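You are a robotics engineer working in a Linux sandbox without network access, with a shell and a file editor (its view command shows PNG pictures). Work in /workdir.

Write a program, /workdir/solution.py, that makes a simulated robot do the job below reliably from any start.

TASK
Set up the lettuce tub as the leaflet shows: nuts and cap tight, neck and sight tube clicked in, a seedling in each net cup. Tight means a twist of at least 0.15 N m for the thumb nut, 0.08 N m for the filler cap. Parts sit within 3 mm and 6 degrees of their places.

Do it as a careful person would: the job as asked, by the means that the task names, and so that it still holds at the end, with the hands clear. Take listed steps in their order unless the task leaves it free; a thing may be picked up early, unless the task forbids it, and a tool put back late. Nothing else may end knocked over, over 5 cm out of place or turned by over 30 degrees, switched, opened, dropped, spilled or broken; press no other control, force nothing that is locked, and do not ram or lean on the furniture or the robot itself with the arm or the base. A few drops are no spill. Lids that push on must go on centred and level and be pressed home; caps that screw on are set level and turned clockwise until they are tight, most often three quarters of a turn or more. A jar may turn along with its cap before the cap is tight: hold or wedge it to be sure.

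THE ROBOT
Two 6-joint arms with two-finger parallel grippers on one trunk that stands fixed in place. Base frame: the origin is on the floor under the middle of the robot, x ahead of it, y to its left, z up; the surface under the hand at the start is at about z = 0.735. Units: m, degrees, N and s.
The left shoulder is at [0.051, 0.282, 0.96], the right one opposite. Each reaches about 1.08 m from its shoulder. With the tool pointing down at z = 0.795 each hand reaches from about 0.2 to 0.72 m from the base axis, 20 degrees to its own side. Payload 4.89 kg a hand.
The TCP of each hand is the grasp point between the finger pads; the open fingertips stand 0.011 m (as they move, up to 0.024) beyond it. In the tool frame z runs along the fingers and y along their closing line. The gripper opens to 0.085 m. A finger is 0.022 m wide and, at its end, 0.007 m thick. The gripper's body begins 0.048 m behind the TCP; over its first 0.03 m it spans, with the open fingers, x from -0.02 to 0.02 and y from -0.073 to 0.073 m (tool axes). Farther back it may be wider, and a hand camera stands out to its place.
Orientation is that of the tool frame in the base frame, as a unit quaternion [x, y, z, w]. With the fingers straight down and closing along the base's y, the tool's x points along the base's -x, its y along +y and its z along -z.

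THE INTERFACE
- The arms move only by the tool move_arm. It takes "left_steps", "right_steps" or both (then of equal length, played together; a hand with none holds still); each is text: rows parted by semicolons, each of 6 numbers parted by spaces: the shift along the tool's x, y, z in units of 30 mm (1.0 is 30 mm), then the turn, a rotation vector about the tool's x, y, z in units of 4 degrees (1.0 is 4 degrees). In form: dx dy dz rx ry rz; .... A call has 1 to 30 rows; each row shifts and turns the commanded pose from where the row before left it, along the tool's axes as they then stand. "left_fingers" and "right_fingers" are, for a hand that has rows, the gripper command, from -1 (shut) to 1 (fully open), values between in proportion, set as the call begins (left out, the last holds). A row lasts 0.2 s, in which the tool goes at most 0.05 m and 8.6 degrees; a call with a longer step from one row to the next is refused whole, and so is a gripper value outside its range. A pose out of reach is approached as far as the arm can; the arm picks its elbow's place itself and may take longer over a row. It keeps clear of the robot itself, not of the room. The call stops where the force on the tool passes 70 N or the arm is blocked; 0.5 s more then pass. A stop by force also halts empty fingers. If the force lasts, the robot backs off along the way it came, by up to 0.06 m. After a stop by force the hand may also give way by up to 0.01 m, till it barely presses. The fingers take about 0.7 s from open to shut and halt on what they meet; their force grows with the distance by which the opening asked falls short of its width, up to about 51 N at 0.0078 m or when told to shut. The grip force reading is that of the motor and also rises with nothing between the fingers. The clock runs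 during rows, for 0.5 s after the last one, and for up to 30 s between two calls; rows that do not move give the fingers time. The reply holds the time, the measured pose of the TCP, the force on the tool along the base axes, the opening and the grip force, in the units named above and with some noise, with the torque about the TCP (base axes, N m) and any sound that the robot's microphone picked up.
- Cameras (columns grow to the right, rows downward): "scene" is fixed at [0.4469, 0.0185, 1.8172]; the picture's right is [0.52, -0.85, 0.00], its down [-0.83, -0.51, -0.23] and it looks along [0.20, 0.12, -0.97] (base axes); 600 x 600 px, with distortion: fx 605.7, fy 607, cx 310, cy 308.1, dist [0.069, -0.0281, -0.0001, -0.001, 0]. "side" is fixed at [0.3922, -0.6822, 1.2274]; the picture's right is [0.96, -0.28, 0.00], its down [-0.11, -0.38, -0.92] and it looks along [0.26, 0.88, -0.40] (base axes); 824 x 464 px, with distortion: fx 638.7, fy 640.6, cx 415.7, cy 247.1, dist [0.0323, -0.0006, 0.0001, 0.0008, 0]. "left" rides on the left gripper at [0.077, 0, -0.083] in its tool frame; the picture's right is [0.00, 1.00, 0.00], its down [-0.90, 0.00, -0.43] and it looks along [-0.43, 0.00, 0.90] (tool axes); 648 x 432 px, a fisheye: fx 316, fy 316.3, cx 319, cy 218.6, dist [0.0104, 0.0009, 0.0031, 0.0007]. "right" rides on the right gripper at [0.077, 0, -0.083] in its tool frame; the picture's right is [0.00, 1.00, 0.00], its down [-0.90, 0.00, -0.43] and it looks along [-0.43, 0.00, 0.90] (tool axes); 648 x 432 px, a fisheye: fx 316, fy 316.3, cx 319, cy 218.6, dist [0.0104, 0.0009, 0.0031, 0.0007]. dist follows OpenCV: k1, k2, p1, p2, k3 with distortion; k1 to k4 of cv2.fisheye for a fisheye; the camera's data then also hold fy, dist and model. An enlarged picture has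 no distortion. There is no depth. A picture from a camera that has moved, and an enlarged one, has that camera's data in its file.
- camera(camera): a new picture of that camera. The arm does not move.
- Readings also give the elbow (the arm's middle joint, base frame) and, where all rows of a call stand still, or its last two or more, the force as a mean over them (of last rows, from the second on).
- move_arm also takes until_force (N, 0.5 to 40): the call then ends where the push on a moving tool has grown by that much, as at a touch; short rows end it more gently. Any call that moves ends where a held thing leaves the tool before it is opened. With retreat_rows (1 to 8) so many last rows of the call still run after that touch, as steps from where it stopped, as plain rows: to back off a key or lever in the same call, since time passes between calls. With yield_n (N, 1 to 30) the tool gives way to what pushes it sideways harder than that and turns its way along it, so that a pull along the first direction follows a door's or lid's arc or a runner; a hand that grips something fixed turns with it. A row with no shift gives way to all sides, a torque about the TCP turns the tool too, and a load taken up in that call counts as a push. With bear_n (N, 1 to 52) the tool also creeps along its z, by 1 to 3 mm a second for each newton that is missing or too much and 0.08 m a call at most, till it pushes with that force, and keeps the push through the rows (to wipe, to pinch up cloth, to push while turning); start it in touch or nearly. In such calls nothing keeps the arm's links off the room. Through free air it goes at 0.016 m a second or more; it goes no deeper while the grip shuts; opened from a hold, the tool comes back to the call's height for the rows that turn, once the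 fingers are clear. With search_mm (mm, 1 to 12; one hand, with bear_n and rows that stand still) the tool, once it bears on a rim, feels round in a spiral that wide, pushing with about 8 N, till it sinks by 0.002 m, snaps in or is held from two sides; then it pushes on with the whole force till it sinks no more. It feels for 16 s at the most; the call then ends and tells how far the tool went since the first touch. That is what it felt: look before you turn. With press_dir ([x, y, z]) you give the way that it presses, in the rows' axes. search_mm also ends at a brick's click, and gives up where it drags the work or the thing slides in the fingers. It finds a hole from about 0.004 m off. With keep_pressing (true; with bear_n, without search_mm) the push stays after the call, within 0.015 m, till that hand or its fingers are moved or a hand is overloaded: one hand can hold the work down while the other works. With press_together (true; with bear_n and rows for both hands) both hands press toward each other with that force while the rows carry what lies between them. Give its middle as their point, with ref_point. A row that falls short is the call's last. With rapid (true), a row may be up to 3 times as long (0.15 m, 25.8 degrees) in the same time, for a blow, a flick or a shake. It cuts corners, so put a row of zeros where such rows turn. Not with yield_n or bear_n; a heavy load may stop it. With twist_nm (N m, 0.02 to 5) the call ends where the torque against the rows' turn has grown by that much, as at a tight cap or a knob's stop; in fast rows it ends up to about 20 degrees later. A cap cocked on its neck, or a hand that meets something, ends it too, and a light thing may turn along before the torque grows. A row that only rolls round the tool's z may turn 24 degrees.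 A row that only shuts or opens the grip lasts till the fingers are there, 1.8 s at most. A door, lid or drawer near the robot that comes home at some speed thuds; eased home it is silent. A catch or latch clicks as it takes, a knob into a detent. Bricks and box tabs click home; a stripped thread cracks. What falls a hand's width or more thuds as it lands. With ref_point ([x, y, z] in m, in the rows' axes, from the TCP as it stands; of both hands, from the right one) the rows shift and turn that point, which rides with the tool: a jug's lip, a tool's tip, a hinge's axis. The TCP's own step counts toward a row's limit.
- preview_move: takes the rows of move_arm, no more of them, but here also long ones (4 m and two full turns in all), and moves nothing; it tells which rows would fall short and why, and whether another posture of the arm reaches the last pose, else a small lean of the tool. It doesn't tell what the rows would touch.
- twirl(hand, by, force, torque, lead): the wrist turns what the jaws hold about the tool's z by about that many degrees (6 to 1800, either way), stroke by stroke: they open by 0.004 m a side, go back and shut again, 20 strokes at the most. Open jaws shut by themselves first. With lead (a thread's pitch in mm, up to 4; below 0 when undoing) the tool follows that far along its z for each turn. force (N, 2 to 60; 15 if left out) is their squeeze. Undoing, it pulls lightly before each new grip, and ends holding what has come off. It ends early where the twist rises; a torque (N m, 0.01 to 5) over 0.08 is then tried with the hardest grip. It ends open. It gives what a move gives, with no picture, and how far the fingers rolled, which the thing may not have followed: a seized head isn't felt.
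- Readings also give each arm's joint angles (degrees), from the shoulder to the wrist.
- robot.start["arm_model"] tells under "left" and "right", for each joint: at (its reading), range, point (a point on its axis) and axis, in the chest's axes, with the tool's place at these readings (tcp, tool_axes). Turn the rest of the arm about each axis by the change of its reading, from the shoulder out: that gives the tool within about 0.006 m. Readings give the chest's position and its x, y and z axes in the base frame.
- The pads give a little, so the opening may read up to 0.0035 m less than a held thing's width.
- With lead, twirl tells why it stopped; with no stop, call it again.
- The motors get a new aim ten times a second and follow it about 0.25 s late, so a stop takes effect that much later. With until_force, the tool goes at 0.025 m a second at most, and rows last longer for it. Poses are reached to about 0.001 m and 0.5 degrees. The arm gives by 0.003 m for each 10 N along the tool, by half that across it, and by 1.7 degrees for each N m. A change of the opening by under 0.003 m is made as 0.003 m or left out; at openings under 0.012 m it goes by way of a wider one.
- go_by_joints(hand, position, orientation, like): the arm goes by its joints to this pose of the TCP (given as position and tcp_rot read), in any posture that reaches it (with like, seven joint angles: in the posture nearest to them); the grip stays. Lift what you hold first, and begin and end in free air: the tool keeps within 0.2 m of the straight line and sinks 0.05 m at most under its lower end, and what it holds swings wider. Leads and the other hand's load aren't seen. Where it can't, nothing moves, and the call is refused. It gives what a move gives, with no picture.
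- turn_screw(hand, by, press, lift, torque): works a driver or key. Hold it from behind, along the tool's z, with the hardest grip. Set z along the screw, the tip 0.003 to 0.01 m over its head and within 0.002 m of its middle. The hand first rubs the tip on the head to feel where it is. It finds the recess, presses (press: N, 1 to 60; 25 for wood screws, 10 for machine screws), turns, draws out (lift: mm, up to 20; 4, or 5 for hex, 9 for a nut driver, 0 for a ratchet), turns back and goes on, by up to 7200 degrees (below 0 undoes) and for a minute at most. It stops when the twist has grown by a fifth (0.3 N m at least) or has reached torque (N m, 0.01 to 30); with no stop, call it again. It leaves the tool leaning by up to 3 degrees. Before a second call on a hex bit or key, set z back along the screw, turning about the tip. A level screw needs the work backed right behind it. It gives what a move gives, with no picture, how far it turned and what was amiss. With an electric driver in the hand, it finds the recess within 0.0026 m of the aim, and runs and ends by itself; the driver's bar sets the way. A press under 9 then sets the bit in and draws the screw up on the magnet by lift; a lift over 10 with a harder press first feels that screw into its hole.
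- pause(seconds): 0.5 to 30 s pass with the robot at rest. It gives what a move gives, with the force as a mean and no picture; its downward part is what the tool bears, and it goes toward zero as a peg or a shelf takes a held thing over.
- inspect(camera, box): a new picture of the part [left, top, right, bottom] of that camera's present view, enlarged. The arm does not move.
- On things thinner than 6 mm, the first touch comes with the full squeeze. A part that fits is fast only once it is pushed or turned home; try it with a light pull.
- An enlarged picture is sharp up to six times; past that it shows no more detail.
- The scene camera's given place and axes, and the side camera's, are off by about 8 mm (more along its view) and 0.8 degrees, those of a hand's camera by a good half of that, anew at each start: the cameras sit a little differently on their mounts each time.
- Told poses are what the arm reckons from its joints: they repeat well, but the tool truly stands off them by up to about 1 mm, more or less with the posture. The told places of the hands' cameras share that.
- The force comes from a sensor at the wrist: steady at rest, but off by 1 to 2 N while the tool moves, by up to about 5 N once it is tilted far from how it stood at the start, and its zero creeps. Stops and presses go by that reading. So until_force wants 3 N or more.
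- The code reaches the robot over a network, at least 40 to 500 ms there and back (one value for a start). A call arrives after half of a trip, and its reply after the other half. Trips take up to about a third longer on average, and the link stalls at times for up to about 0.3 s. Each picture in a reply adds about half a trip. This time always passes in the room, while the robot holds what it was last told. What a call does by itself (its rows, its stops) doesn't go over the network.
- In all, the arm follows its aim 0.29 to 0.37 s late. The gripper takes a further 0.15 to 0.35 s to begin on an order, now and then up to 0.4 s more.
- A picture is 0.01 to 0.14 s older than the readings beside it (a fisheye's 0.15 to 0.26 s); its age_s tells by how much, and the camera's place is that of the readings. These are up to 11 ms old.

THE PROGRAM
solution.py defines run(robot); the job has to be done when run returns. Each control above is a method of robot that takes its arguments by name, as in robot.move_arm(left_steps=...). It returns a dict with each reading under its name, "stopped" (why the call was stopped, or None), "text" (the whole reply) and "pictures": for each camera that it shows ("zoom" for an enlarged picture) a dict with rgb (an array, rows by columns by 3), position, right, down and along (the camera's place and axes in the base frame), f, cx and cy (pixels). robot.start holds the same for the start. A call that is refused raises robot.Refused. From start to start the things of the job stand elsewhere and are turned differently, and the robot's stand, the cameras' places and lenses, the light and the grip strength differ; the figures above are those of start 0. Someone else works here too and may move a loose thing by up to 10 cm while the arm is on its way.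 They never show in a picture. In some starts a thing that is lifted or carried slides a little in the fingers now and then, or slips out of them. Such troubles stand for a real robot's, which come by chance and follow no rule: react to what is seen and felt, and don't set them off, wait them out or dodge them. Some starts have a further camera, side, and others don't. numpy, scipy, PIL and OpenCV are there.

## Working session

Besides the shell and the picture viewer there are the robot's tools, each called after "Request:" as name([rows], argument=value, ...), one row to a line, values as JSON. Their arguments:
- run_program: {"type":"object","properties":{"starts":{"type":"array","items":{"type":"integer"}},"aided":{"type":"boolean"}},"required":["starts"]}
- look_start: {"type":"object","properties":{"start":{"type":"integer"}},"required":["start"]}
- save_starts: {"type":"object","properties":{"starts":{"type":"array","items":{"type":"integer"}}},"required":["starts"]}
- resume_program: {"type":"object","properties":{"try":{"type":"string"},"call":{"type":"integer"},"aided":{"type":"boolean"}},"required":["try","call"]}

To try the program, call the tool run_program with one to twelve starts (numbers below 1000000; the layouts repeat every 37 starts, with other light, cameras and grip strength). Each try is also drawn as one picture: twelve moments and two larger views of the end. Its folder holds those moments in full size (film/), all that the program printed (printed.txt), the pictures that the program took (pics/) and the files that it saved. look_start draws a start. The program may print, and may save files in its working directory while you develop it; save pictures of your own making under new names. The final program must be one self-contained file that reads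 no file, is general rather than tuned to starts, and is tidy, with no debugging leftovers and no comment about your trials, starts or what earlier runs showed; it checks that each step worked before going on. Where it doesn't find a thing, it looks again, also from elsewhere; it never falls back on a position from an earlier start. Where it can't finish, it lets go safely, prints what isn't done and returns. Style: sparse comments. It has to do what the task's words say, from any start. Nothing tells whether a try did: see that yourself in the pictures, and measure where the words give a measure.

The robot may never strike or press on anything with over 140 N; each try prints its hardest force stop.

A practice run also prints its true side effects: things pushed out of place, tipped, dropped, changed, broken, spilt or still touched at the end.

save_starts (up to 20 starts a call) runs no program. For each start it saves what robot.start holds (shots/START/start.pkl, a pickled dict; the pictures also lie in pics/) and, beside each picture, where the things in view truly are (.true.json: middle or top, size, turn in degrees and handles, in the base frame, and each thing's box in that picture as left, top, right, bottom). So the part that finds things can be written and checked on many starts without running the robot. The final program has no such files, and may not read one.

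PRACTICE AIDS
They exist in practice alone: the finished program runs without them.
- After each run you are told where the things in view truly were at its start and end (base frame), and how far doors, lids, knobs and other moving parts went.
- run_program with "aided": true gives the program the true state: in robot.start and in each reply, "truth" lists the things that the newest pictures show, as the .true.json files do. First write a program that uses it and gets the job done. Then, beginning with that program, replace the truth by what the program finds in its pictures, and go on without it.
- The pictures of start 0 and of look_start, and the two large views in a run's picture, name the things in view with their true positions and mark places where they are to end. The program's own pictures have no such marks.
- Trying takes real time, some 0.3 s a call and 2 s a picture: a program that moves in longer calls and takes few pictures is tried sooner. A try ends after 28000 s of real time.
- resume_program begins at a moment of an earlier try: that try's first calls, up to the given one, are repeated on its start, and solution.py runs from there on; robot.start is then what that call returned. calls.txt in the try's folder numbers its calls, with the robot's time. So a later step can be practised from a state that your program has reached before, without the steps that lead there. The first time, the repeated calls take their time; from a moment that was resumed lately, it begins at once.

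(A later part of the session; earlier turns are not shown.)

```bash
cd /workdir && cat src/0_base.py src/1_shapes.py src/2_vision.py
```

```text
"""Sets up the lettuce tub in the leaflet's order, with the two hand cameras as the only eyes."""
import re
from contextlib import suppress
from copy import copy
from functools import lru_cache
from itertools import product

import cv2
import numpy as np
from scipy.ndimage import gaussian_filter1d
from scipy.spatial.transform import Rotation

MM = 0.001
UP = np.array([0.0, 0.0, 1.0])
RNG = np.random.default_rng(0)


class Trouble(Exception):
    """A step did not work."""


# ---------------------------------------------------------------- geometry

def norm(v):
    return np.linalg.norm(v, axis=-1)


def unit(v):
    return v / np.maximum(norm(v), 1e-12)[..., None]


def dot(a, b):
    return np.sum(a * b, axis=-1)


def turn(vector):
    """Rotation matrices of rotation vectors in degrees."""
    return Rotation.from_rotvec(vector, degrees=True).as_matrix()


def turn_of(matrix):
    return Rotation.from_matrix(matrix).as_rotvec(degrees=True)


def angle(a, b):
    return np.degrees(np.arctan2(norm(np.cross(a, b)), dot(a, b)))


def frame(z, x):
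    """Axes with this z, and with x as near to the given one as can be."""
    z, x = np.broadcast_arrays(unit(z), x)
    y = unit(np.cross(z, x + [1e-7, 2e-7, 0]))
    return np.stack([np.cross(y, z), y, z], -1)


def heading(degrees):
    a = np.radians(degrees)
    return np.stack([np.cos(a), np.sin(a), 0 * a], -1)


def leaning(tilt, azimuth):
    t = np.radians(tilt)
    return np.sin(t)[..., None] * heading(azimuth) + np.cos(t)[..., None] * UP


def placed(points, p, R):
    """Points given in a frame, or in each of many frames, in the base frame."""
    return points @ np.swapaxes(R, -1, -2) + p[..., None, :]


# ---------------------------------------------------------------- shapes

# In the plane of log(red / green) and log(blue / green) each colour is a wedge: its direction, its half
# width at grey, how fast it widens, and its range, which is longer in shade. Then its log(lightness).
COLOURS = {
    'black': (125, 0.07, 0, (-0.12, 0.03), (-9, -0.22)),
    'dark': (200, 9, 0, (-9, 9), (-9, -0.8)),
    'soil': (-43, 0.05, 0.08, (0.08, 0.145), (-9, -0.3)),
    'leaf': (246, 0.0, 0.3, (0.25, 9), (-9, 9)),
    'green': (208, 0.0, 0.33, (0.25, 9), (-9, 9)),
    'yellow': (272, 0.0, 0.33, (0.2, 9), (-1.3, 9)),
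    'orange': (-44, 0.0, 0.35, (0.39, 9), (-1.6, 9)),
    'white': (125, 0.095, 0, (-0.11, 0.15), (-0.55, 9)),
    'blue': (133, 0.05, 0.2, (0.2, 9), (-9, 9)),
}
TABLE_HUE = (-0.157, 0, -0.05)
BLACK, DARK, SOIL, LEAF, GREEN, YELLOW, ORANGE, WHITE, BLUE, PIT = range(len(COLOURS) + 1)


def spread(weights, n):
    """n indices, spread in proportion to the weights."""
    total = np.cumsum(weights)
    return np.searchsorted(total, (np.arange(n) + 0.5) / n * total[-1])


class Lathe:
    """A solid of revolution about its z, given by its section: radius and height in mm."""

    def __init__(self, name, section, colours, rests=(), slotted=()):
        self.name, self.rests, self.slotted = name, rests, slotted
        self.section = np.array(section) * MM
        self.colours = np.resize(colours, len(section))
        self.palette = np.setdiff1d(self.colours, (DARK, PIT))
        self.radius, self.height = self.section.max(0)
        self.middle = UP * self.height / 2
        solid = np.zeros((1100, 300), np.uint8)
        cv2.fillPoly(solid, [np.round(self.section * 1e4 + [0, 20]).astype(np.int32)], 1)
        self.solid = solid > 0
        self.core = cv2.erode(solid, np.ones((3, 3), np.uint8)) > 0
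        self.hull = np.array([r * heading(a) + h * UP for r, h in self.section for a in np.arange(0.0, 360, 24)])
        around = np.pad(solid[::5, ::5], ((156, 160), (0, 160)))
        self.distances = cv2.distanceTransform(1 - around, cv2.DIST_L2, 0) / 2 - 0.25

    def distance(self, local):
        """How far points are from the solid, in mm and up to about 80."""
        rows, columns = self.distances.shape
        return self.distances[np.clip(2 * local[..., 2] + 160.5, 0, rows - 1).astype(int),
                              np.clip(2 * norm(local[..., :2]) + 0.5, 0, columns - 1).astype(int)]

    def sole(self, tilt):
        """Height of the middle over a level top that it rests on."""
        t = np.radians(np.asarray(tilt))[..., None]
        r, h = self.section.T
        return np.max(r * np.sin(t) + (self.height / 2 - h) * np.cos(t), -1)

    def surface(self, face, along, around):
        """Points, outward normals, and tangents round and along the axis."""
        start = self.section[face]
        dr, dh = (np.roll(self.section, -1, 0) - self.section)[face].T
        out = heading(around)
        points = (start[:, 0] + along * dr)[:, None] * out + (start[:, 1] + along * dh)[:, None] * UP
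        normal = unit(dh[:, None] * out - dr[:, None] * UP)
        return points, normal, np.cross(UP, out), unit(dr[:, None] * out + dh[:, None] * UP)

    def crosses(self, solid, points, rays, steps):
        trail = points[:, None] + rays[:, None] * steps[:, None]
        r = np.clip(norm(trail[..., :2]) * 1e4 + 0.5, 0, 299).astype(int)
        h = np.clip(trail[..., 2] * 1e4 + 20.5, 0, 1099).astype(int)
        return solid[h, r].any(1)

    @lru_cache(None)
    def look(self, tilt):
        """Edges, and spots within and round the outline, seen from this tilt towards x."""
        eye = self.middle + 0.2 * leaning(tilt, 0.0)
        steps = np.geomspace(0.4 * MM, self.height + self.radius, 50)
        edges, faces = [], []
        for i, ((r, h), (r2, h2)) in enumerate(zip(self.section, np.roll(self.section, -1, 0))):
            n = int(r * 3000)
            edges += [(i, 0, 360 * k / n, 0) for k in range(n)]
            n = int(np.hypot(r2 - r, h2 - h) / (2 * MM)) + 1
            faces += [(i, (k + 0.5) / n, a + 7 * k, np.hypot(r2 - r, h2 - h) * (r + r2) / n)
                      for k in range(n) for a in range(0, 360, 15)]
            cosine = (r + (r2 - r) / (h2 - h) * (eye[2] - h)) / max(eye[0], 1e-9) if h2 > h + MM else 2
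            if abs(cosine) < 1:
                edges += [(i, (k + 0.5) / n, s * np.degrees(np.arccos(cosine)), 1) for k in range(n) for s in (-1, 1)]
        face, along, around, limb = np.array(edges).T
        points, _, ring, line = self.surface(face.astype(int), along, around)
        tangent = np.where(limb[:, None] > 0, line, ring)
        rays = unit(eye - points)
        side = unit(np.cross(tangent, rays))
        filled = [self.crosses(self.solid, points + s * 0.6 * MM * side, rays, np.r_[-steps, steps]) for s in (-1, 1)]
        outward = side * (1.0 * filled[0] - filled[1])[:, None]
        colour = np.where(self.colours == DARK, self.colours[0], self.colours)
        colour = np.where(np.roll(colour, 1) == PIT, PIT, colour)[face.astype(int)]
        outward[colour == PIT] = heading(around[colour == PIT])
        seen = ~self.crosses(self.core, points, rays, steps) & (norm(np.cross(tangent, rays)) > 0.25)
        seen &= colour != LEAF
        outward[dot(outward, (points - self.middle) * [1, 1, 0.01]) < -0.1 * MM] = 0
        rim = spread(seen * norm(outward) * norm(np.cross(tangent, rays)) + 1e-9, 36)
        outer = points[rim] + outward[rim] * np.resize([1.5 * MM, 3 * MM], (36, 1)), colour[rim]
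        edges = [v[seen] for v in (points, tangent, outward, colour)]

        face, along, around, area = np.array(faces).T
        points, normal, _, _ = self.surface(face.astype(int), along, around)
        rays = unit(eye - points)
        shown = area * (np.maximum(dot(normal, rays), 0) * ~self.crosses(self.core, points, rays, steps) + 1e-6)
        shown[np.isin(face, self.slotted)] /= 8
        colour = self.colours[face.astype(int)]
        inner = spread(shown / np.sqrt(np.bincount(colour, shown)[colour]), 48)
        return edges, (np.r_[points[inner], outer[0]], np.r_[colour[inner], outer[1]])

    def facing(self, p, R, eye):
        sight = eye - p - R[..., 2] * self.height / 2
        return 4 * np.round(angle(sight, R[..., 2]) / 4).astype(int), frame(R[..., 2], sight)

    def edges(self, p, R, eye):
        """Points, tangents, outward directions (zero within the outline) and colours."""
        tilt, axes = self.facing(p, R, eye)
        points, tangent, outward, colour = self.look(int(tilt))[0]
        return placed(points, p, axes), tangent @ axes.T, outward @ axes.T, colour

    def spots(self, p, R, eye):
        """For many poses: 48 points that show the given colours, then 36 that do not."""
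        tilt, axes = self.facing(p, R, eye)
        tilts, index = np.unique(tilt, return_inverse=True)
        points, colour = map(np.array, zip(*[self.look(int(t))[1] for t in tilts]))
        return placed(points[index], p, axes), colour[index]


def outline(half_x, half_y):
    """Points and outward normals round a rectangle given in mm."""
    points, normals = [], []
    for side, (depth, half) in enumerate([(half_x, half_y), (half_y, half_x)] * 2):
        out, along = heading(90.0 * side), heading(90.0 * side + 90)
        for t in np.linspace(9 - half, half - 9, int(half / 3)):
            points.append(depth * out + t * along)
            normals.append(out)
    return np.array(points) * MM, np.array(normals)


def circle(x, y, radius):
    """Points and inward normals round a hole given in mm."""
    out = heading(np.linspace(0, 360, int(14 + radius), endpoint=False))
    return ([x, y, 0] + radius * out) * MM, -out


def box_distance(local, box):
    """How far points are from a box given by its ranges of x, y and z."""
    beyond = np.maximum(np.array(box[::2]) - local, local - np.array(box[1::2]))
    return norm(np.maximum(beyond, 0)) + np.minimum(beyond.max(-1), 0)


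class Plate:
    """A box with its top at its own z = 0, given in mm by half its length and width and by its depth."""

    def __init__(self, name, colour, size, holes=(), lathes=(), boxes=()):
        x, y, depth = size
        self.name, self.colour, self.lathes = name, colour, lathes
        self.middle, self.radius = np.zeros(3), np.hypot(x, y) * MM
        self.boxes = boxes or [(-x, x, -y, y, -depth, 0)]
        self.hull = np.array(list(product(np.linspace(-x, x, 9), np.linspace(-y, y, 13), (0, -depth)))) * MM
        rim, outward = outline(x, y)
        self.rim, self.outward = map(np.concatenate, zip((rim, outward), *[circle(*hole) for hole in holes]))
        inner = np.array(list(product(np.linspace(5 - x, x - 5, 7), np.linspace(5 - y, y - 5, 9), [0])))
        for *at, radius in holes:
            inner = inner[norm(inner[:, :2] - at) > radius + 3]
        gaps = np.array([(*at, 0) for *at, radius in holes if radius > 5] * 2).reshape(-1, 3)
        outer = (rim + 5 * MM * outward)[spread(np.ones(len(rim)), 36 - len(gaps))]
        self.marks = np.r_[inner[spread(np.ones(len(inner)), 48)] * MM, gaps * MM, outer]

    def distance(self, local):
        return np.min([box_distance(local, box) for box in self.boxes], 0)

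    def edges(self, p, R, eye):
        sight = (eye - p) @ R
        clean = dot(sight - self.rim, self.outward) < 0
        out = self.outward[clean] @ R.T
        found = [(placed(self.rim[clean], p, R), np.cross(R[:, 2], out), out, np.full(len(out), self.colour))]
        for lathe, place in self.lathes:
            points, tangent, outward, colour = lathe.edges(p + R @ place * MM, R, eye)
            seen = (points - p) @ R[:, 2] > -15 * MM
            found.append([v[seen] for v in (points, tangent, 0 * outward, colour)])
        return [np.concatenate(v) for v in zip(*found)]

    def spots(self, p, R, eye):
        return placed(self.marks, p, R), np.full((len(p), len(self.marks)), self.colour)


STUDS = [(0, 128), (0, -128)]
RING_AT, NECK_AT = (-52, -100), (52, -100)
CUPS_AT = list(product((46, -46), (88, 26, -36)))
THREAD = 6  # mm that a nut or the cap runs down

STUD = Lathe('stud', [(0, 0), (8.6, 0), (8.6, 30), (3.1, 30), (3.1, 45.8), (2.1, 46.8), (0, 46.8)], BLUE)
TUB = Plate('tub', BLUE, (85.05, 139.8, 71), lathes=[(STUD, (*at, -29)) for at in STUDS],
            boxes=[(-85, -80, -140, 140, -71, 1), (80, 85, -140, 140, -71, 1), (-85, 85, -140, -135, -71, 1),
                   (-85, 85, 135, 140, -71, 1), (-9, 9, 119, 137, -71, 1), (-9, 9, -137, -119, -71, 1),
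                   (-3, 3, 125, 131, 0, 18), (-3, 3, -131, -125, 0, 18), (-85, 85, -140, 140, -71, -67.5)])
LID = Plate('lid', WHITE, (87, 142, 4),
            holes=[(*at, 3.5) for at in STUDS] + [(*at, 21) for at in CUPS_AT] + [(*NECK_AT, 12.1), (*RING_AT, 7.4)],
            boxes=[(-87, 87, -142, 142, -4, 0), (-6, 6, -31, 31, 0, 24)])
LEAFLET = Plate('leaflet', WHITE, (148.5, 210, 1), boxes=[(-154, 158, -218, 218, -130, 5)])

FLOAT = Lathe('float', [(0, 0), (15, 0), (15, 26.3), (12.1, 29.4), (2.5, 29.4), (2.5, 94.5), (0, 97)], ORANGE,
              rests=(0, 95))
NUT = Lathe('thumb nut', [(0, 0), (3.2, 0), (8, 0), (8, 3), (12.6, 3), (12.6, 15), (3.2, 15), (0, 15)],
            [PIT] + [BLACK] * 5 + [PIT] * 2, rests=(0, 20, 45, 90, 135, 180))
TUBE = Lathe('sight tube', [(5, 0), (7.2, 0), (7.2, 5.9), (11.6, 5.9), (11.6, 11.1), (9, 11.1), (9, 30.8), (9, 50.9),
                            (9, 63), (8, 64), (0, 64), (0, 58), (5, 58)], WHITE, rests=(0, 93))
NECK = Lathe('filler neck', [(9.85, 0), (11.9, 0), (11.9, 7.5), (18.1, 7.5), (18.1, 10.4), (12.85, 10.4), (12.85, 25),
                             (9.85, 25)], [GREEN] * 7 + [DARK], rests=(0, 25, 50, 110, 180))
CAP = Lathe('filler cap', [(13.3, 0), (17.4, 0), (17.4, 14.2), (16.6, 15.3), (0, 15.3), (0, 13.3), (13.3, 13.3)],
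            YELLOW, rests=(0, 22, 90, 180))
CUP = Lathe('net cup', [(0, 0), (14.6, 0), (21.3, 34.4), (26, 34.4), (26, 36.9), (23.5, 36.9), (23.5, 46.4),
                        (20.4, 46.4), (19.2, 33), (13, 3), (0, 3)], BLACK, rests=(0, 20, 72, 180), slotted=(1, 8))
SEEDLING = Lathe('seedling', [(0, 0), (12.2, 0), (17.4, 50.7), (6, 50.7), (15, 70), (8, 80), (0, 80)],
                 [SOIL] * 3 + [LEAF] * 3 + [SOIL], rests=(0, 84))
CROWN = Lathe('leaves', [(0, 58), (10, 58), (21, 70), (21, 79), (12, 84), (0, 84)], LEAF)

# what shows of a cup in the lid, and of a seedling in a cup
COLLAR = Lathe('net cup', [(20.4, 34.4), (26, 34.4), (26, 36.9), (23.5, 36.9), (23.5, 46.4), (20.4, 46.4)], DARK)
SPROUT = Lathe('seedling', [(0, 45), (16.8, 45), (17.4, 50.7), (6, 50.7), (15, 70), (8, 80), (0, 80)],
               SEEDLING.colours)
MARKS = {FLOAT: FLOAT, CUP: COLLAR, SEEDLING: SPROUT}


class Thing:
    """A shape with its place p and axes R, how well it matched a picture, and how coarse that was."""

    def __init__(self, shape, p, R):
        self.shape, self.p, self.R = shape, p, R
        self.score, self.grain = 0.0, np.inf

    @property
    def axis(self):
        return self.R[:, 2]

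    @property
    def tilt(self):
        return angle(self.axis, UP)

    @property
    def middle(self):
        return self.p + self.R @ self.shape.middle

    @property
    def hull(self):
        return placed(self.shape.hull, self.p, self.R)

    def at(self, x, y, z):
        return self.p + self.R @ [x, y, z] * MM

    def local(self, points):
        return (points - self.p) @ self.R / MM

    def distance(self, points):
        return self.shape.distance(self.local(points))

    def seen_from(self, p, R):
        return Thing(self.shape, (self.p - p) @ R, R.T @ self.R)

    def carried_by(self, p, R):
        return Thing(self.shape, p + R @ self.p, R @ self.R)

    def move_with(self, before, after):
        moved = self.seen_from(before.p, before.R).carried_by(after.p, after.R)
        self.p, self.R = moved.p, moved.R

    def overlaps(self, other):
        return norm(self.middle - other.middle) < 0.7 * (self.shape.radius + other.shape.radius)

    def meets(self, other):
        """Whether the two cannot both be where they are thought to be."""
        core = self.p + np.linspace(0.2, 0.8, 7)[:, None] * self.shape.height * self.axis
        return other.distance(core).min() < 4

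    def copy(self, shape=None):
        return Thing(shape or self.shape, self.p, self.R)


# ---------------------------------------------------------------- vision

CAMERA_AT = np.array([77, 0, -83]) * MM
CAMERA_AXES = turn([0, -25.5, 0]) @ turn([0, 0, 90])
UNSURE = 0.35


def tip_depth(width):
    """How far the fingertips stand beyond the TCP."""
    return 0.0245 - 0.05715 + np.sqrt(0.05715 ** 2 - (width / 2 - 0.0054) ** 2)


class Camera:
    """What is learnt of a hand camera: how it sits off its told place, and its colour cast."""

    def __init__(self):
        self.shift, self.twist, self.cast = np.zeros(3), np.eye(3), np.zeros(3)


class View:
    """An enlarged picture from a hand camera."""

    def __init__(self, picture, camera, width):
        self.camera, self.width = camera, width
        self.rgb = np.ascontiguousarray(picture['rgb'], np.uint8)
        self.f, self.centre = picture['f'], np.array([picture['cx'], picture['cy']]) - 0.5
        self.told_eye = np.array(picture['position'])
        self.told_axes = frame(np.array(picture['along']), np.array(picture['right']))
        self.tool_R = self.told_axes @ CAMERA_AXES.T
        self.tool_p = self.told_eye - self.tool_R @ CAMERA_AT
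        self.weigh()

    @property
    def eye(self):
        return self.told_eye + self.told_axes @ self.camera.shift

    @property
    def axes(self):
        return self.told_axes @ self.camera.twist

    def project(self, points):
        local = (points - self.eye) @ self.axes
        return local[..., :2] * (self.f / np.maximum(local[..., 2:], 0.01)) + self.centre

    def rays(self, pixels):
        return unit(np.insert((pixels - self.centre) / self.f, 2, 1, -1)) @ self.axes.T

    def index(self, pixels):
        """Rows and columns; what lies outside the picture falls on its border."""
        column, row = np.moveaxis(np.clip(pixels + 0.5, 0, np.array(self.rgb.shape[1::-1]) - 1).astype(int), -1, 0)
        return row, column

    def cover(self, mask, points):
        pixels = np.clip(self.project(points), -9000, 9000).astype(np.int32)
        cv2.fillConvexPoly(mask, cv2.convexHull(pixels), 1)
        return mask

    def screen(self, things):
        """From now on what lies within the outlines of these things counts as hidden."""
        self.hidden = self.blind.astype(np.uint8)
        for thing in things:
            self.cover(self.hidden, thing.hull)

    def grain(self, thing):
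        return norm(thing.middle - self.eye) / self.f / max(self.shows(thing), 0.01) ** 4

    def allows(self, thing):
        """Whether the thing shows where it is thought to be, or may be hidden there."""
        return likeness(thing.shape, thing.p[None], thing.R[None], [self])[0] > 0.65 * self.shows(thing) - 0.2

    def shows(self, thing):
        """The share of a thing that is in plain sight."""
        points = thing.shape.spots(thing.p[None], thing.R[None], self.eye)[0][0, :48]
        return 1 - self.hidden[self.index(self.project(points))].mean()

    def log(self):
        return np.log(cv2.GaussianBlur(self.rgb.astype(np.float32), (0, 0), 0.8) + 12)

    def weigh(self):
        """Marks what the fingers hide, and rates how well each pixel shows each colour."""
        blind = np.pad(np.zeros(np.array(self.rgb.shape[:2]) - 6, np.uint8), 3, constant_values=1)
        y, z = self.width / 2 / MM, tip_depth(self.width) / MM
        for side in (-1, 1):
            for half, corners in ((12, [(y - 1, z + 1), (y + 9, z + 1), (y + 16, z - 20), (y - 1, z - 38)]),
                                  (15, [(y - 1, z - 38), (y + 16, z - 20), (y + 33, z - 48), (68, -80), (10, -80)])):
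                points = np.array([(s * half, side * a, b) for a, b in corners for s in (-1, 1)]) * MM
                self.cover(blind, placed(points, self.tool_p, self.tool_R))
        self.blind, self.hidden = blind > 0, blind
        red, green, blue = np.moveaxis(self.log() - self.camera.cast.astype(np.float32), -1, 0)
        light = (red + green + blue) / 3
        red, blue, light = red - green, blue - green, light - np.percentile(light[~self.blind][::7], 70)
        self.evidence = np.empty((PIT + 1, *light.shape), np.uint8)
        size = int(0.009 * self.f / (self.eye[2] - 0.75)) | 1
        pits = cv2.morphologyEx(light, cv2.MORPH_BLACKHAT, np.ones((size, size)))
        self.evidence[PIT] = 255 * np.clip((pits - 0.1) / 0.25, 0, 1)
        for layer, (hue, width, widening, strength, lightness) in zip(self.evidence, COLOURS.values()):
            c, s, _ = heading(hue).tolist()
            along, across = c * red + s * blue, np.abs(c * blue - s * red)
            margin = np.min([width + widening * along - across, along - strength[0], strength[1] - along - 0.15 * light,
                             (light - lightness[0]) / 6, (lightness[1] - light) / 6], 0)
            layer[:] = 255 * np.clip(0.5 + margin / 0.05, 0, 1)

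    def sample(self, pixels):
        x, y = np.moveaxis(pixels.astype(np.float32), -1, 0)
        return cv2.remap(self.rgb, x, y, cv2.INTER_LINEAR, borderMode=cv2.BORDER_REPLICATE).astype(np.float32)


def balance(views, table):
    """Sets their camera's colour cast from points on the bare table."""
    shades = []
    for view in views:
        index = view.index(view.project(table))
        shades.append(view.log()[index][~view.blind[index]])
    shades = np.concatenate(shades)
    views[0].camera.cast = np.median(shades - shades[:, 1:2], 0) - TABLE_HUE
    for view in views:
        view.weigh()


def likeness(shape, p, R, views):
    """For many poses, how well the shape's colours fill its outline and stop there."""
    total = 0
    for view in views:
        points, colour = shape.spots(p, R, view.eye)
        index = view.index(view.project(points))
        evidence = np.where(view.hidden[index], UNSURE, view.evidence[(colour, *index)] / 255)
        beyond = evidence[:, 48:] * np.where(colour[:, 48:] == SOIL, 0.35, 0.7)  # shadows pass for soil
        total = total + evidence[:, :48].mean(1) - beyond.mean(1)
    return total / len(views)


def settle(thing, views, slack, axes=np.eye(3)):
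    """Shakes a thing into the pose of best likeness; slack is in mm along and degrees about the axes."""
    shape, mean, scatter = thing.shape, np.zeros(6), np.eye(6)
    for _ in range(5):
        steps = RNG.multivariate_normal(mean, scatter, 100)
        steps[0] = mean
        R = turn(steps[:, 3:] * slack[3:] @ axes.T) @ thing.R
        p = thing.middle + steps[:, :3] * slack[:3] @ axes.T * MM - R @ shape.middle
        scores = likeness(shape, p, R, views)
        best = np.argsort(0.01 * dot(steps, steps) - scores)[:15]
        mean, scatter = steps[best].mean(0), 0.7 * np.cov(steps[best].T) + 0.3 * scatter
    thing.p, thing.R, thing.score = p[best[0]], R[best[0]], scores[best[0]]


def match(thing, view, reach):
    """Finds the thing's edges in a view: points, normals of their planes of sight, weights, outline's length."""
    points, tangent, outward, colour = thing.shape.edges(thing.p, thing.R, view.eye)
    pixels = view.project(points)
    keep = view.hidden[view.index(pixels)] == 0
    if not keep.any():
        return np.zeros((0, 3)), np.zeros((0, 3)), np.zeros(0), 0
    points, tangent, outward, colour, pixels = (v[keep] for v in (points, tangent, outward, colour, pixels))
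    along = unit(view.project(points + 1e-4 * tangent) - pixels)
    across = along[:, ::-1] * [1, -1]
    facing = np.sign(dot(view.project(points + 1e-4 * outward) - pixels, across))
    span = max(reach * MM * view.f / norm(thing.middle - view.eye), 1.5)
    pitch = max(0.5, span / 12)
    t = pitch * np.arange(-int(span / pitch) - 8, int(span / pitch) + 9)
    line = pixels[:, None] + t[:, None] * across[:, None]
    shades = sum(view.sample(line + k * pitch * along[:, None]) for k in (-2, 0, 2)) / 3
    change = gaussian_filter1d(shades, 1.8, 1, 1) / np.sqrt(shades.mean(2, keepdims=True) + 20)
    evidence = view.evidence[(colour[:, None], *view.index(line))] / 255
    beyond = facing[:, None] * t > 0
    own, other = (np.einsum('nt,ntc->nc', w / w.sum(1, keepdims=True), shades)
                  for w in ((evidence ** 2 + 0.01) * (1.05 - beyond), ((1 - evidence) ** 2 + 0.01) * (0.05 + beyond)))
    key = other - own
    key = unit(key - own * (dot(own, key) / (dot(own, own) + 3600))[:, None])  # blind to shading
    inner = facing[:, None] == 0
    slope = np.where(inner, norm(change), np.maximum(facing[:, None] * dot(change, key[:, None]), 0))
    drop = np.clip(-10 * facing[:, None] * gaussian_filter1d(evidence, 4, 1, 1), 0, 1)
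    worth = np.minimum(slope / 0.3, 1) * np.where(inner, 0.5 if reach < 1.5 else 0.1, 0.15 + drop)
    peak = (slope >= np.roll(slope, 1, 1)) & (slope > np.roll(slope, -1, 1)) & (np.abs(t) <= span)
    worth = worth * (peak & (view.hidden[view.index(line)] == 0))
    i = np.clip(np.argmax(worth * np.sqrt(slope) * np.exp(-0.7 * (t / span) ** 2), 1), 1, len(t) - 2)
    row = np.arange(len(i))
    a, b, c = (slope[row, i + k] for k in (-1, 0, 1))
    found = t[i] + pitch * np.clip(0.5 * (a - c) / np.minimum(a - 2 * b + c, -1e-9), -1, 1)
    normal = unit(np.cross(view.rays(pixels + found[:, None] * across), tangent))
    return points, normal, worth[row, i], np.count_nonzero(facing)


def align(thing, views, slack, axes=np.eye(3), reaches=(3, 2, 1.2, 0.8, 0.6), camera=None):
    """Fits a thing's edges, and a camera's seat if one is given. Returns a rating of the fit, near 1 if good."""
    start, unknowns = thing.copy(), 12 if camera else 6
    prior = np.diag(1 / np.r_[slack, 6, 6, 6, 1, 1, 1][:unknowns] ** 2)
    for reach in reaches:
        rows, gaps, worth, outline = [], [], [], 0
        for view in views:
            points, normal, weight, outer = match(thing, view, reach)
            outline += outer
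            arm, sight = points - thing.middle, points - view.eye
            rows.append(np.c_[normal @ axes, np.radians(np.cross(arm, normal) @ axes / MM),
                              -normal @ view.told_axes, np.radians(np.cross(normal, sight) @ view.told_axes / MM)])
            gaps.append(dot(normal, sight) / MM)
            worth.append(weight)
        rows, gaps, worth = np.concatenate(rows)[:, :unknowns], np.concatenate(gaps), np.concatenate(worth)
        if len(gaps) < 12:
            return 0.0
        gone = np.r_[(thing.middle - start.middle) @ axes / MM, turn_of(thing.R @ start.R.T) @ axes]
        if camera:
            gone = np.r_[gone, camera.shift / MM, turn_of(camera.twist)]
        step = np.zeros(unknowns)
        for scale in (0.8, 0.4, 0.25, 0.25):
            weight = worth / (1 + ((gaps + rows @ step) / (scale * reach)) ** 2) * 1200 * len(views) / len(gaps)
            step = -np.linalg.solve(rows.T * weight @ rows + prior, rows.T * weight @ gaps + prior @ gone)
        middle = thing.middle + axes @ step[:3] * MM
        thing.R = turn(axes @ step[3:6]) @ thing.R
        thing.p = middle - thing.R @ thing.shape.middle
        if camera:
            camera.shift, camera.twist = camera.shift + step[6:9] * MM, turn(step[9:]) @ camera.twist
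    fits = np.minimum(worth / 0.3, 1) / (1 + ((gaps + rows @ step) / max(0.35, 0.4 * reach)) ** 2)
    return (np.sum(fits) - 0.3 * len(fits)) / (0.5 * max(outline, 12))


def locate(shape, centre, distance, yaws, views):
    """Finds a level plate within some distance of a point, and turned by one of the yaws."""
    steps = np.arange(-distance, distance, 0.012)
    x, y, yaw = np.array(list(product(steps, steps, yaws))).T
    p, R = centre + np.c_[x, y, 0 * x], turn(yaw[:, None] * UP)
    scores = np.concatenate([likeness(shape, p[i:i + 2000], R[i:i + 2000], views) for i in range(0, len(p), 2000)])
    thing = Thing(shape, p[np.argmax(scores)], R[np.argmax(scores)])
    settle(thing, views, np.array([6, 6, 0.1, 0.01, 0.01, 4]))
    return thing
```

```bash
cd /workdir && cat src/3_bench.py src/4_arm.py
```

```text
# ---------------------------------------------------------------- the bench

# Boxes in mm from the middle of the tub's rim: their ranges of x, y and z.
TABLE = (-385, 430, -650, 550, -999, -79)
BOARD = (-120, 210, -430, 430, -99, -70)
BASIN = (-85, 85, -140, 140, -99, -66.5)
SOCKET = (157, 177, -384, -364, -99, -66.5)
CLOTH = (-95, 145, -650, -436, -99, -35)
RACK = (150, 190, -200, 200, -99, -60)
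HOLDERS = [(150, 180, -308, -272, -99, -61), (147, 183, -397, -353, -99, -61)]
CLEATS = [(-100, -85, -82, 82, -99, -58), (85, 100, -82, 82, -99, -58), (-52, 52, -154, -140, -99, -58),
          (-52, 52, 140, 154, -99, -58)]
WALLS = [(425, 999, -999, 999, -999, 999), (-999, 999, 540, 999, -999, 999)]
FIXTURES = [TABLE, BOARD, CLOTH, RACK, *HOLDERS, *CLEATS, *WALLS]
LID_TOP = 6
COUNTS = {CUP: 6, SEEDLING: 6, FLOAT: 1, NECK: 1, CAP: 1, NUT: 2, TUBE: 1}
FLAT = np.array([1, 1, 0.005, 0.001, 0.001, 0.001])


def within(local, box, margin=0):
    x, y = local[..., 0], local[..., 1]
    return (x > box[0] - margin) & (x < box[1] + margin) & (y > box[2] - margin) & (y < box[3] + margin)


def tilted(tilts, step):
    """Axes with these tilts, towards all sides; and the tilt of each."""
    tilts, azimuths = np.array([(t, a) for t in tilts for a in range(0, 360, step if t % 180 else 360)], float).T
    return frame(leaning(tilts, azimuths), heading(azimuths + 90)), tilts


class Bench:
    """What is known of the things on the table."""

    def __init__(self, tub):
        self.tub, self.lid, self.loose, self.fitted, self.missing = tub, None, [], [], None
        self.leaflet = Thing(LEAFLET, tub.at(305, 15, 54), tub.R @ turn([0, -61.5, 0]))

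    @property
    def closed(self):
        return self.lid in self.fitted

    def all(self, shape):
        return [t for t in [self.lid] + self.loose if t and t.shape is shape]

    def done(self, shape):
        return [t for t in self.fitted if t.shape is shape]

    def goal(self, shape, at):
        base = self.lid if self.closed else self.tub
        return Thing(shape, base.at(*at), base.R)

    def ground(self, points):
        local = self.tub.local(points)
        places = [within(local, box) for box in (BASIN, SOCKET, BOARD)]
        heights = [LID_TOP if self.closed else BASIN[5], SOCKET[5], BOARD[5]]
        return self.tub.p[2] + MM * np.select(places, heights, TABLE[5])

    def clearance(self, points, *but):
        """How far points are from everything known, in mm and up to about 80."""
        local = self.tub.local(points)
        low, high = local.reshape(-1, 3).min(0), local.reshape(-1, 3).max(0)
        found = np.full(points.shape[:-1], 99.0)
        for box in FIXTURES:
            if np.all(box[::2] < high + 30) and np.all(box[1::2] > low - 30):
                found = np.minimum(found, box_distance(local, box))
        things = {self.tub, self.leaflet, self.lid, *self.loose, *self.fitted} - {None, *but}
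        for thing in things | {t.copy(CROWN) for t in things if t.shape is SEEDLING}:
            corners = self.tub.local(thing.hull)
            near = np.all((local > corners.min(0) - 80) & (local < corners.max(0) + 80), -1)
            found[near] = np.minimum(found[near], thing.distance(points[near]))
        return found

    def screen(self, view, *but):
        view.screen([t for t in self.loose + self.fitted if t not in but and t.shape is not LID])

    def cover_leaflet(self, view, mask):
        stand = [self.leaflet.at(-5, y, -150) for y in (-250, 250)]
        return view.cover(mask, np.r_[1.05 * self.leaflet.hull - 0.05 * self.leaflet.p, stand])

    def find_leaflet(self, views):
        along = np.arange(-320, 320, 2)
        foot, white = np.array([self.leaflet.at(-135, y, 0) for y in along]), 0
        for view in views:
            view.screen([self.tub])
            index = view.index(view.project(foot))
            white = white + (view.evidence[WHITE][index] / 255 - 0.5) * ~view.blind[index]
        self.leaflet.p = self.leaflet.at(0, along[np.argmax(np.convolve(white, np.ones(210), 'same'))], 0)
        align(self.leaflet, views, np.array([5, 5, 0.1, 0.01, 0.01, 1]), reaches=(10, 6, 4, 2))

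    def blind_to(self, shape, view):
        """The part of a view in which a shape cannot be made out."""
        mask = self.cover_leaflet(view, view.hidden.copy())
        for white in {self.tub, self.lid} - {None} if shape is TUBE else ():
            view.cover(mask, white.hull)
        return mask

    def guesses(self, shape, view):
        """Poses at rest for which the shape's middle lies among its colours."""
        shut = self.blind_to(shape, view)
        step = max(int(0.4 * min(shape.radius, 0.02) * view.f / (view.eye[2] - self.tub.p[2] + 0.07)), 3)
        near = cv2.blur(view.evidence[shape.palette].max(0) * (1 - shut), (3 * step, 3 * step))
        return self.rests(shape, view, np.argwhere(near[::step, ::step] > 70)[:, ::-1] * float(step))

    def rests(self, shape, view, pixels):
        """The poses at rest in which the shape's middle shows at these pixels."""
        rays = view.rays(pixels)
        rays = rays[rays[:, 2] < -0.3][:, None]
        R, tilts = tilted(shape.rests, 30)
        floor = self.tub.p[2] + MM * (LID_TOP if self.closed else TABLE[5])
        for _ in range(3):
            middle = view.eye + rays * ((floor + shape.sole(tilts) - view.eye[2]) / rays[..., 2])[..., None]
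            floor = self.ground(middle)
        local = self.tub.local(middle)
        seed, rest = np.nonzero(within(local, TABLE, -30) & ~within(local, CLOTH) & (local[..., 0] < 330))
        return middle[seed, rest] - R[rest] @ shape.middle, R[rest]

    def best_pose(self, shape, p, R, scores, views):
        """Tries the ways of resting near the best guess, and lets the edges choose."""
        middle, axis, stereo = p + R @ shape.middle, R[..., 2], len(views) > 1
        upright = (axis[:, 2] > 0.99) & (np.abs(p[:, 2] - self.ground(p)) < MM)
        near = norm(middle - middle[np.argmax(scores)]) < 0.012 + shape.height / 4
        left, found = np.where(near & (scores > scores.max() - 0.35), 1 + scores + upright, -1), []
        while left.max() > 0 and len(found) < (8 if stereo else 4):
            i = np.argmax(left)
            left[upright if upright[i] else angle(axis, axis[i]) < (45 if stereo else 65)] = -1
            thing = Thing(shape, p[i], R[i])
            slack = 3 * FLAT if upright[i] else np.array([3, 3, 3 if stereo else 1, 10, 10, 10])
            settle(thing, views, slack)
            edges = align(thing, views, slack / (1 if stereo else 3), reaches=(2, 1.2, 0.9, 0.7)[:3 + stereo])
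            thing.score = likeness(shape, thing.p[None], thing.R[None], views)[0]
            usual = 0.05 * (thing.tilt < 120) + upright[i] * (0.04 if stereo else 0.22)
            found.append((thing.score + 0.3 * edges + usual, thing))
        return max(found, key=lambda v: v[0])[1]

    def enough(self, shape):
        """The least likeness that counts as a find; it is less for a part that has long been missing."""
        return 0.45 if shape is self.missing else 0.55

    def keep(self, thing, view):
        self.screen(view)
        if not self.closed:
            view.cover(view.hidden, self.tub.hull)
        if view.allows(thing) and not any(thing.overlaps(other) for other in self.loose):
            self.loose.append(thing)

    def scan(self, view):
        """Brings the list of loose things up to date with a view."""
        known, self.loose = sorted(self.loose, key=lambda t: norm(t.middle - view.eye)), []
        view.screen([])
        for thing in [t for t in known if view.grain(t) > t.grain]:
            self.keep(thing, view)
        self.screen(view)
        guesses = {shape: self.guesses(shape, view) for shape, count in COUNTS.items() if count > len(self.done(shape))}
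        for margin, shape in product((0.17, 0), guesses):
            (p, R), enough = guesses[shape], self.enough(shape) + margin
            while len(p):
                scores = likeness(shape, p, R, [view])
                p, R, scores = (v[scores > 0.3] for v in (p, R, scores))
                if not len(p) or scores.max() < enough - 0.2:
                    break
                thing = self.best_pose(shape, p, R, scores, [view])
                if thing.score < enough:
                    break
                thing.grain = view.grain(thing) * (0.85 / thing.score) ** 4
                self.loose.append(thing)
                view.cover(view.hidden, thing.hull)
            guesses[shape] = p, R
        for thing in known:
            self.keep(thing, view)

    def stand_up(self, thing, views, floor):
        """Refits a thing as standing straight at a height."""
        thing.p, thing.R = thing.middle * [1, 1, 0] + floor * UP, frame(UP, thing.R[:, 0])
        align(thing, views, 2 * FLAT, reaches=(2, 1.2, 0.8, 0.6))

    def lay_down(self, thing):
        """Sets a thing on the ground if it seems to be sunk, or to float a little."""
        gap = np.min(thing.hull[:, 2] - self.ground(thing.hull))
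        thing.p = thing.p - min(np.clip(gap, 0, 2.5 * MM), thing.hull[:, 2].min() - self.ground(thing.middle)) * UP

    def face_leaves(self, thing, views):
        """Turns a standing seedling's x along its longest leaves."""
        yaws = np.arange(0.0, 360, 10)
        tips = thing.p + MM * np.array([r * heading(yaws) + h * UP for r, h in product((15, 17, 19), (70, 74, 78))])
        leafy = np.min([view.evidence[LEAF][view.index(view.project(tips))] for view in views], 0).mean(0)
        x, y, _ = leafy @ heading(2 * yaws)
        thing.R = turn(np.degrees(np.arctan2(y, x)) / 2 * UP)

    def study(self, thing, views):
        """Works out from two views how a thing lies."""
        shape = thing.shape
        self.loose = [t for t in self.loose if t is thing or t.score > thing.score or not t.meets(thing)]
        for view in views:
            self.screen(view, thing)
            if shape is TUBE:
                view.hidden = self.blind_to(shape, view)
        p, R = map(np.concatenate, zip(self.guesses(shape, views[-1]), ([thing.p], [thing.R]),
                                       *[self.rests(shape, view, view.project(thing.middle[None])) for view in views]))
        near = norm(p + R @ shape.middle - thing.middle) < 0.015 + shape.height / 2
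        p, R = p[near], R[near]
        sight = thing.middle - views[-1].eye
        p, R = np.r_[p, p + 6 * MM * sight / sight[2]], np.r_[R, R]
        found = self.best_pose(shape, p, R, likeness(shape, p, R, views), views)
        thing.p, thing.R, thing.score = found.p, found.R, found.score
        floor = min(self.ground(thing.p + 6 * MM * heading(np.arange(0.0, 360, 45))), key=lambda z: abs(z - thing.p[2]))
        if thing.tilt < 8 and abs(thing.p[2] - floor) < 8 * MM:
            self.stand_up(thing, views, self.ground(thing.p) if shape is SEEDLING else floor)
            if shape is SEEDLING:
                self.face_leaves(thing, views)
        else:
            thing.R = frame(thing.axis, UP)
            self.lay_down(thing)

    def confirm(self, thing, view, earlier):
        """Refines a thing's pose with the last view before the grip."""
        before = thing.copy()
        self.screen(view, thing)
        if thing.shape is LID:
            align(thing, [view], np.array([3, 3, 0.5, 0.3, 0.3, 1]))
        elif thing.tilt < 1:
            settle(thing, [view], 1.5 * FLAT)
            self.stand_up(thing, [view], before.p[2])
        else:
            align(thing, earlier + [view, view], np.array([2, 2, 2, 6, 6, 6]))
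        thing.score = likeness(thing.shape, thing.p[None], thing.R[None], [view])[0]
        if thing.shape is not LID and thing.tilt >= 1:
            self.lay_down(thing)
        least = (self.enough(thing.shape) + 0.05) * view.shows(thing) - 0.1
        if thing.score < least or norm(thing.middle - before.middle) > 5 * MM:
            raise Trouble(f'the {thing.shape.name} is no longer where it was')

    def find_lid(self, views):
        """Looks for the lid on the table, and then on the tub."""
        self.lid = None
        for height, screened in ((-55, [self.tub]), (18, [])):
            points, level = [], self.tub.at(0, 0, height)[2]
            for view in views:
                view.screen(screened)
                self.cover_leaflet(view, view.hidden)
                white = cv2.erode(view.evidence[WHITE] * (1 - view.hidden), np.ones((15, 15)))
                rays = view.rays(np.argwhere(white[::6, ::6] > 200)[:, ::-1] * 6.0)
                points.append(view.eye + rays * ((level - view.eye[2]) / rays[:, 2:]))
            points = np.concatenate(points)
            points = points[within(self.tub.local(points), TABLE, -45)]
            if len(points) > 100:
                lid = locate(LID, np.median(points, 0), 0.09, np.arange(0.0, 360, 6), views)
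                if lid.score < 0.7 or not screened:
                    settle(lid, views, np.array([5, 5, 12, 8, 8, 3]))
                rating = align(lid, views, np.array([9, 9, 4, 3, 3, 5]), reaches=(9, 6, 4, 2.5, 1.5, 1))
                if lid.score + 0.2 * rating > 0.66:
                    self.lid = lid
                    return

    def track(self, goal, view, held):
        """Moves a goal with the cup or the lid that it lies in, to where a view shows that."""
        if goal.shape is SEEDLING:
            base, riders = min(self.done(CUP), key=lambda t: norm(t.p - goal.p)).copy(COLLAR), [goal]
            slack, reaches = 2 * FLAT, (3, 2, 1.2, 0.8, 0.6)
            view.screen(self.done(SEEDLING) + [held.copy(CROWN)])
        else:
            base, riders = self.lid.copy(), self.fitted + [goal]
            slack, reaches = 3 * FLAT + [0, 0, 1.5, 0, 0, 1], (6, 4, 2.5, 1.5, 1, 0.7)
            self.screen(view)
        view.cover(view.hidden, held.hull)
        seen = base.copy()
        if align(seen, [view], slack, reaches=reaches) > 0.5 or goal.shape is SEEDLING:
            seen.p = seen.p * [1, 1, 0] + base.p * UP
            for thing in riders:
                thing.move_with(base, seen)

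    def shows_in_place(self, goal, view):
        mark = goal.copy(MARKS[goal.shape])
        view.screen([t.copy(mark.shape) for t in self.done(goal.shape) if t is not goal])
        settle(mark, [view], 1.5 * FLAT)
        return mark.score > 0.55 and norm(mark.p - goal.p) < 5 * MM


# ---------------------------------------------------------------- arms

OPEN = 0.085


@lru_cache(None)
def gripper(opening):
    """Spheres that fill the hand at an opening in mm: their centres in the tool frame and radii in mm."""
    y, tip = opening / 2, tip_depth(opening * MM) / MM
    half = [(x, y + t, tip, 0) for x in (-11, -5.5, 0, 5.5, 11) for t in (0, 7)]
    half += [(x, y + t, tip - back, 0) for back, thick in ((8, 9), (18, 12), (30, 14))
             for x in (-11, 0, 11) for t in (0, thick)]
    half += [(0, y + 10, tip - 40, 11), (0, y + 20, tip - 51, 13), (0, y / 2 + 30, -64, 20), (0, 20, -68, 20)]
    spheres = np.array([(x, side * y, z, r) for x, y, z, r in half for side in (-1, 1)]
                       + [(0, 0, z, 42) for z in (-110, -150, -190)]
                       + [(82, 0, -100, 26), (52, 0, -104, 20), (-42, 0, -102, 22), (0, 0, -242, 58)])
    return spheres[:, :3] * MM, spheres[:, 3]


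class Arm:
    """One arm with its hand and camera. Poses are those of the TCP as the camera's data give it."""

    def __init__(self, robot, side, sounds):
        self.robot, self.side, self.mirror = robot, side, 1 if side == 'left' else -1
        self.shoulder = np.array([0.06, 0.42 * self.mirror, 0.96])
        self.camera, self.bias, self.load, self.sounds = Camera(), np.zeros(3), None, sounds
        self.read(robot.start)

    def read(self, reply):
        self.p = np.array(reply[self.side + '_position']) + self.bias
        self.R = Rotation.from_quat(reply[self.side + '_tcp_rot']).as_matrix()
        self.force = np.array(reply[self.side + '_ft_force'])
        self.width, self.squeeze = reply[self.side + '_gripper_width'], reply[self.side + '_grasp_force']
        self.stopped = reply.get('stopped') or ''
        self.sounds += re.findall('snap|pop', str(reply.get('heard')))

    def call(self, control, **arguments):
        try:
            return getattr(self.robot, control)(**arguments)
        except self.robot.Refused as refusal:
            raise Trouble(f'the robot refused: {refusal}') from refusal

    @property
    def held(self):
        return self.load.carried_by(self.p, self.R)

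    def wrist(self, p, z):
        """The direction of the wrist's middle link, its two joints, and how much reach is left."""
        out = p - 0.242 * z - self.shoulder
        aside = np.arcsin(np.minimum(0.134 / norm(out[..., :2]), 1))
        ahead = heading(np.degrees(np.arctan2(out[..., 1], out[..., 0]) + self.mirror * aside))
        left = np.cross(UP, ahead)
        link = unit(np.cross(z, left))
        joint = out - 0.1 * link
        joints = self.shoulder + np.stack([joint, joint + 0.127 * self.mirror * left], -2)
        return link, joints, 0.816 - np.hypot(dot(joint, ahead), joint[..., 2])

    def spare(self, p, z):
        """How far a pose lies within the room that the arm works in."""
        wrist = (p - 0.242 * z)[..., :2]
        own, other = (norm(wrist - self.shoulder[:2] * [1, side]) for side in (1, -1))
        return np.min([self.wrist(p, z)[2], wrist[..., 0] - 0.21, self.mirror * wrist[..., 1] + 0.28,
                       own - 0.295, other - 0.35], 0)

    def roll(self, p, R):
        link = self.wrist(p, R[..., 2])[0]
        return np.degrees(np.arctan2(dot(link, R[..., 1]), -dot(link, R[..., 0])))

    def axes(self, p, z, roll):
        return frame(z, -self.wrist(p, z)[0]) @ turn(np.multiply.outer(roll, UP))

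    def body(self, p, R, opening):
        """Spheres that fill the hand and the wrist in these poses."""
        centres, radii = gripper(round(opening / MM))
        return np.concatenate([placed(centres, p, R), self.wrist(p, R[..., 2])[1]], -2), np.r_[radii, 62, 66]

    def play(self, rows, opening=None, **options):
        if opening is not None:
            options[self.side + '_fingers'] = float(np.clip(2 * opening / OPEN - 1, -1, 1))
        for first in range(0, len(rows), 30):
            text = ';'.join(' '.join(f'{v:.5f}' for v in row) for row in rows[first:first + 30])
            self.read(self.call('move_arm', **{self.side + '_steps': text}, **options))
            if self.stopped:
                break

    def follow(self, p, R, still=2, **options):
        """Goes through the poses, one to a row."""
        p, R = np.r_[[self.p], p], np.r_[[self.R], R]
        shifts = np.einsum('nij,ni->nj', R[:-1], np.diff(p, axis=0)) / 0.03
        turns = turn_of(np.swapaxes(R[:-1], 1, 2) @ R[1:]) / 4
        self.play(np.r_[np.c_[shifts, turns], np.zeros((still, 6))], **options)

    def line(self, p, R=None, step=0.03, **options):
        swing = turn_of(self.R.T @ (self.R if R is None else R))
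        t = np.linspace(0, 1, int(max(norm(p - self.p) / step, norm(swing) / 6)) + 2)[1:, None]
        self.follow(self.p + t * (p - self.p), self.R @ turn(t * swing), **options)

    def adjust(self, p, R):
        """Comes to rest at a pose close by."""
        for _ in range(3):
            if norm((p - self.p) * [1, 1, 0.6]) < 0.6 * MM and norm(turn_of(self.R.T @ R)) < 0.4:
                break
            self.line(p, R)

    def feel_down(self, z, slow=0.0, force=4):
        """Goes straight down to a height, slowly at the end. Tells whether it touched something."""
        fast = max(self.p[2] - z - slow, 0)
        drops = np.r_[np.linspace(0, fast, int(fast / 0.005) + 2)[1:],
                      np.linspace(fast, self.p[2] - z, int(slow / 0.0016) + 2)[1:]]
        self.follow(self.p - drops[:, None] * UP, np.tile(self.R, (len(drops), 1, 1)), until_force=force)
        return bool(self.stopped)

    def press(self, force, rows=8, **options):
        self.play(np.zeros((rows, 6)), bear_n=force, **options)

    def grip(self, opening):
        self.play(np.zeros((1, 6)), opening)
        if self.stopped:
            self.play(np.zeros((1, 6)), opening)

    def twirl(self, by, lead, **options):
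        """Returns how far in mm the turns made would take a thread."""
        reply = self.call('twirl', hand=self.side, by=by, lead=lead, force=20, **options)
        self.read(reply)
        return abs(float(reply.get('fingers rolled', 0)) * lead) / 360

    def look(self, centre, half):
        """An enlarged picture of the square round a point."""
        corners = centre + half * np.array(list(product((-1, 0, 1), (-1, 0, 1), (0,))))
        sight = (corners - self.p - self.R @ CAMERA_AT) @ self.R @ CAMERA_AXES
        pixels = [324, 216] + 317 * unit(sight[:, :2]) * np.arctan2(norm(sight[:, :2]), sight[:, 2])[:, None]
        box = np.r_[np.clip(pixels.min(0), 0, [580, 370]), np.clip(pixels.max(0), 60, [648, 432])]
        reply = self.call('inspect', camera=self.side, box=[int(v) for v in box])
        view = View(reply['pictures']['zoom'], self.camera, self.width)
        self.bias, self.p = self.bias + view.tool_p - self.p, view.tool_p
        return view
```

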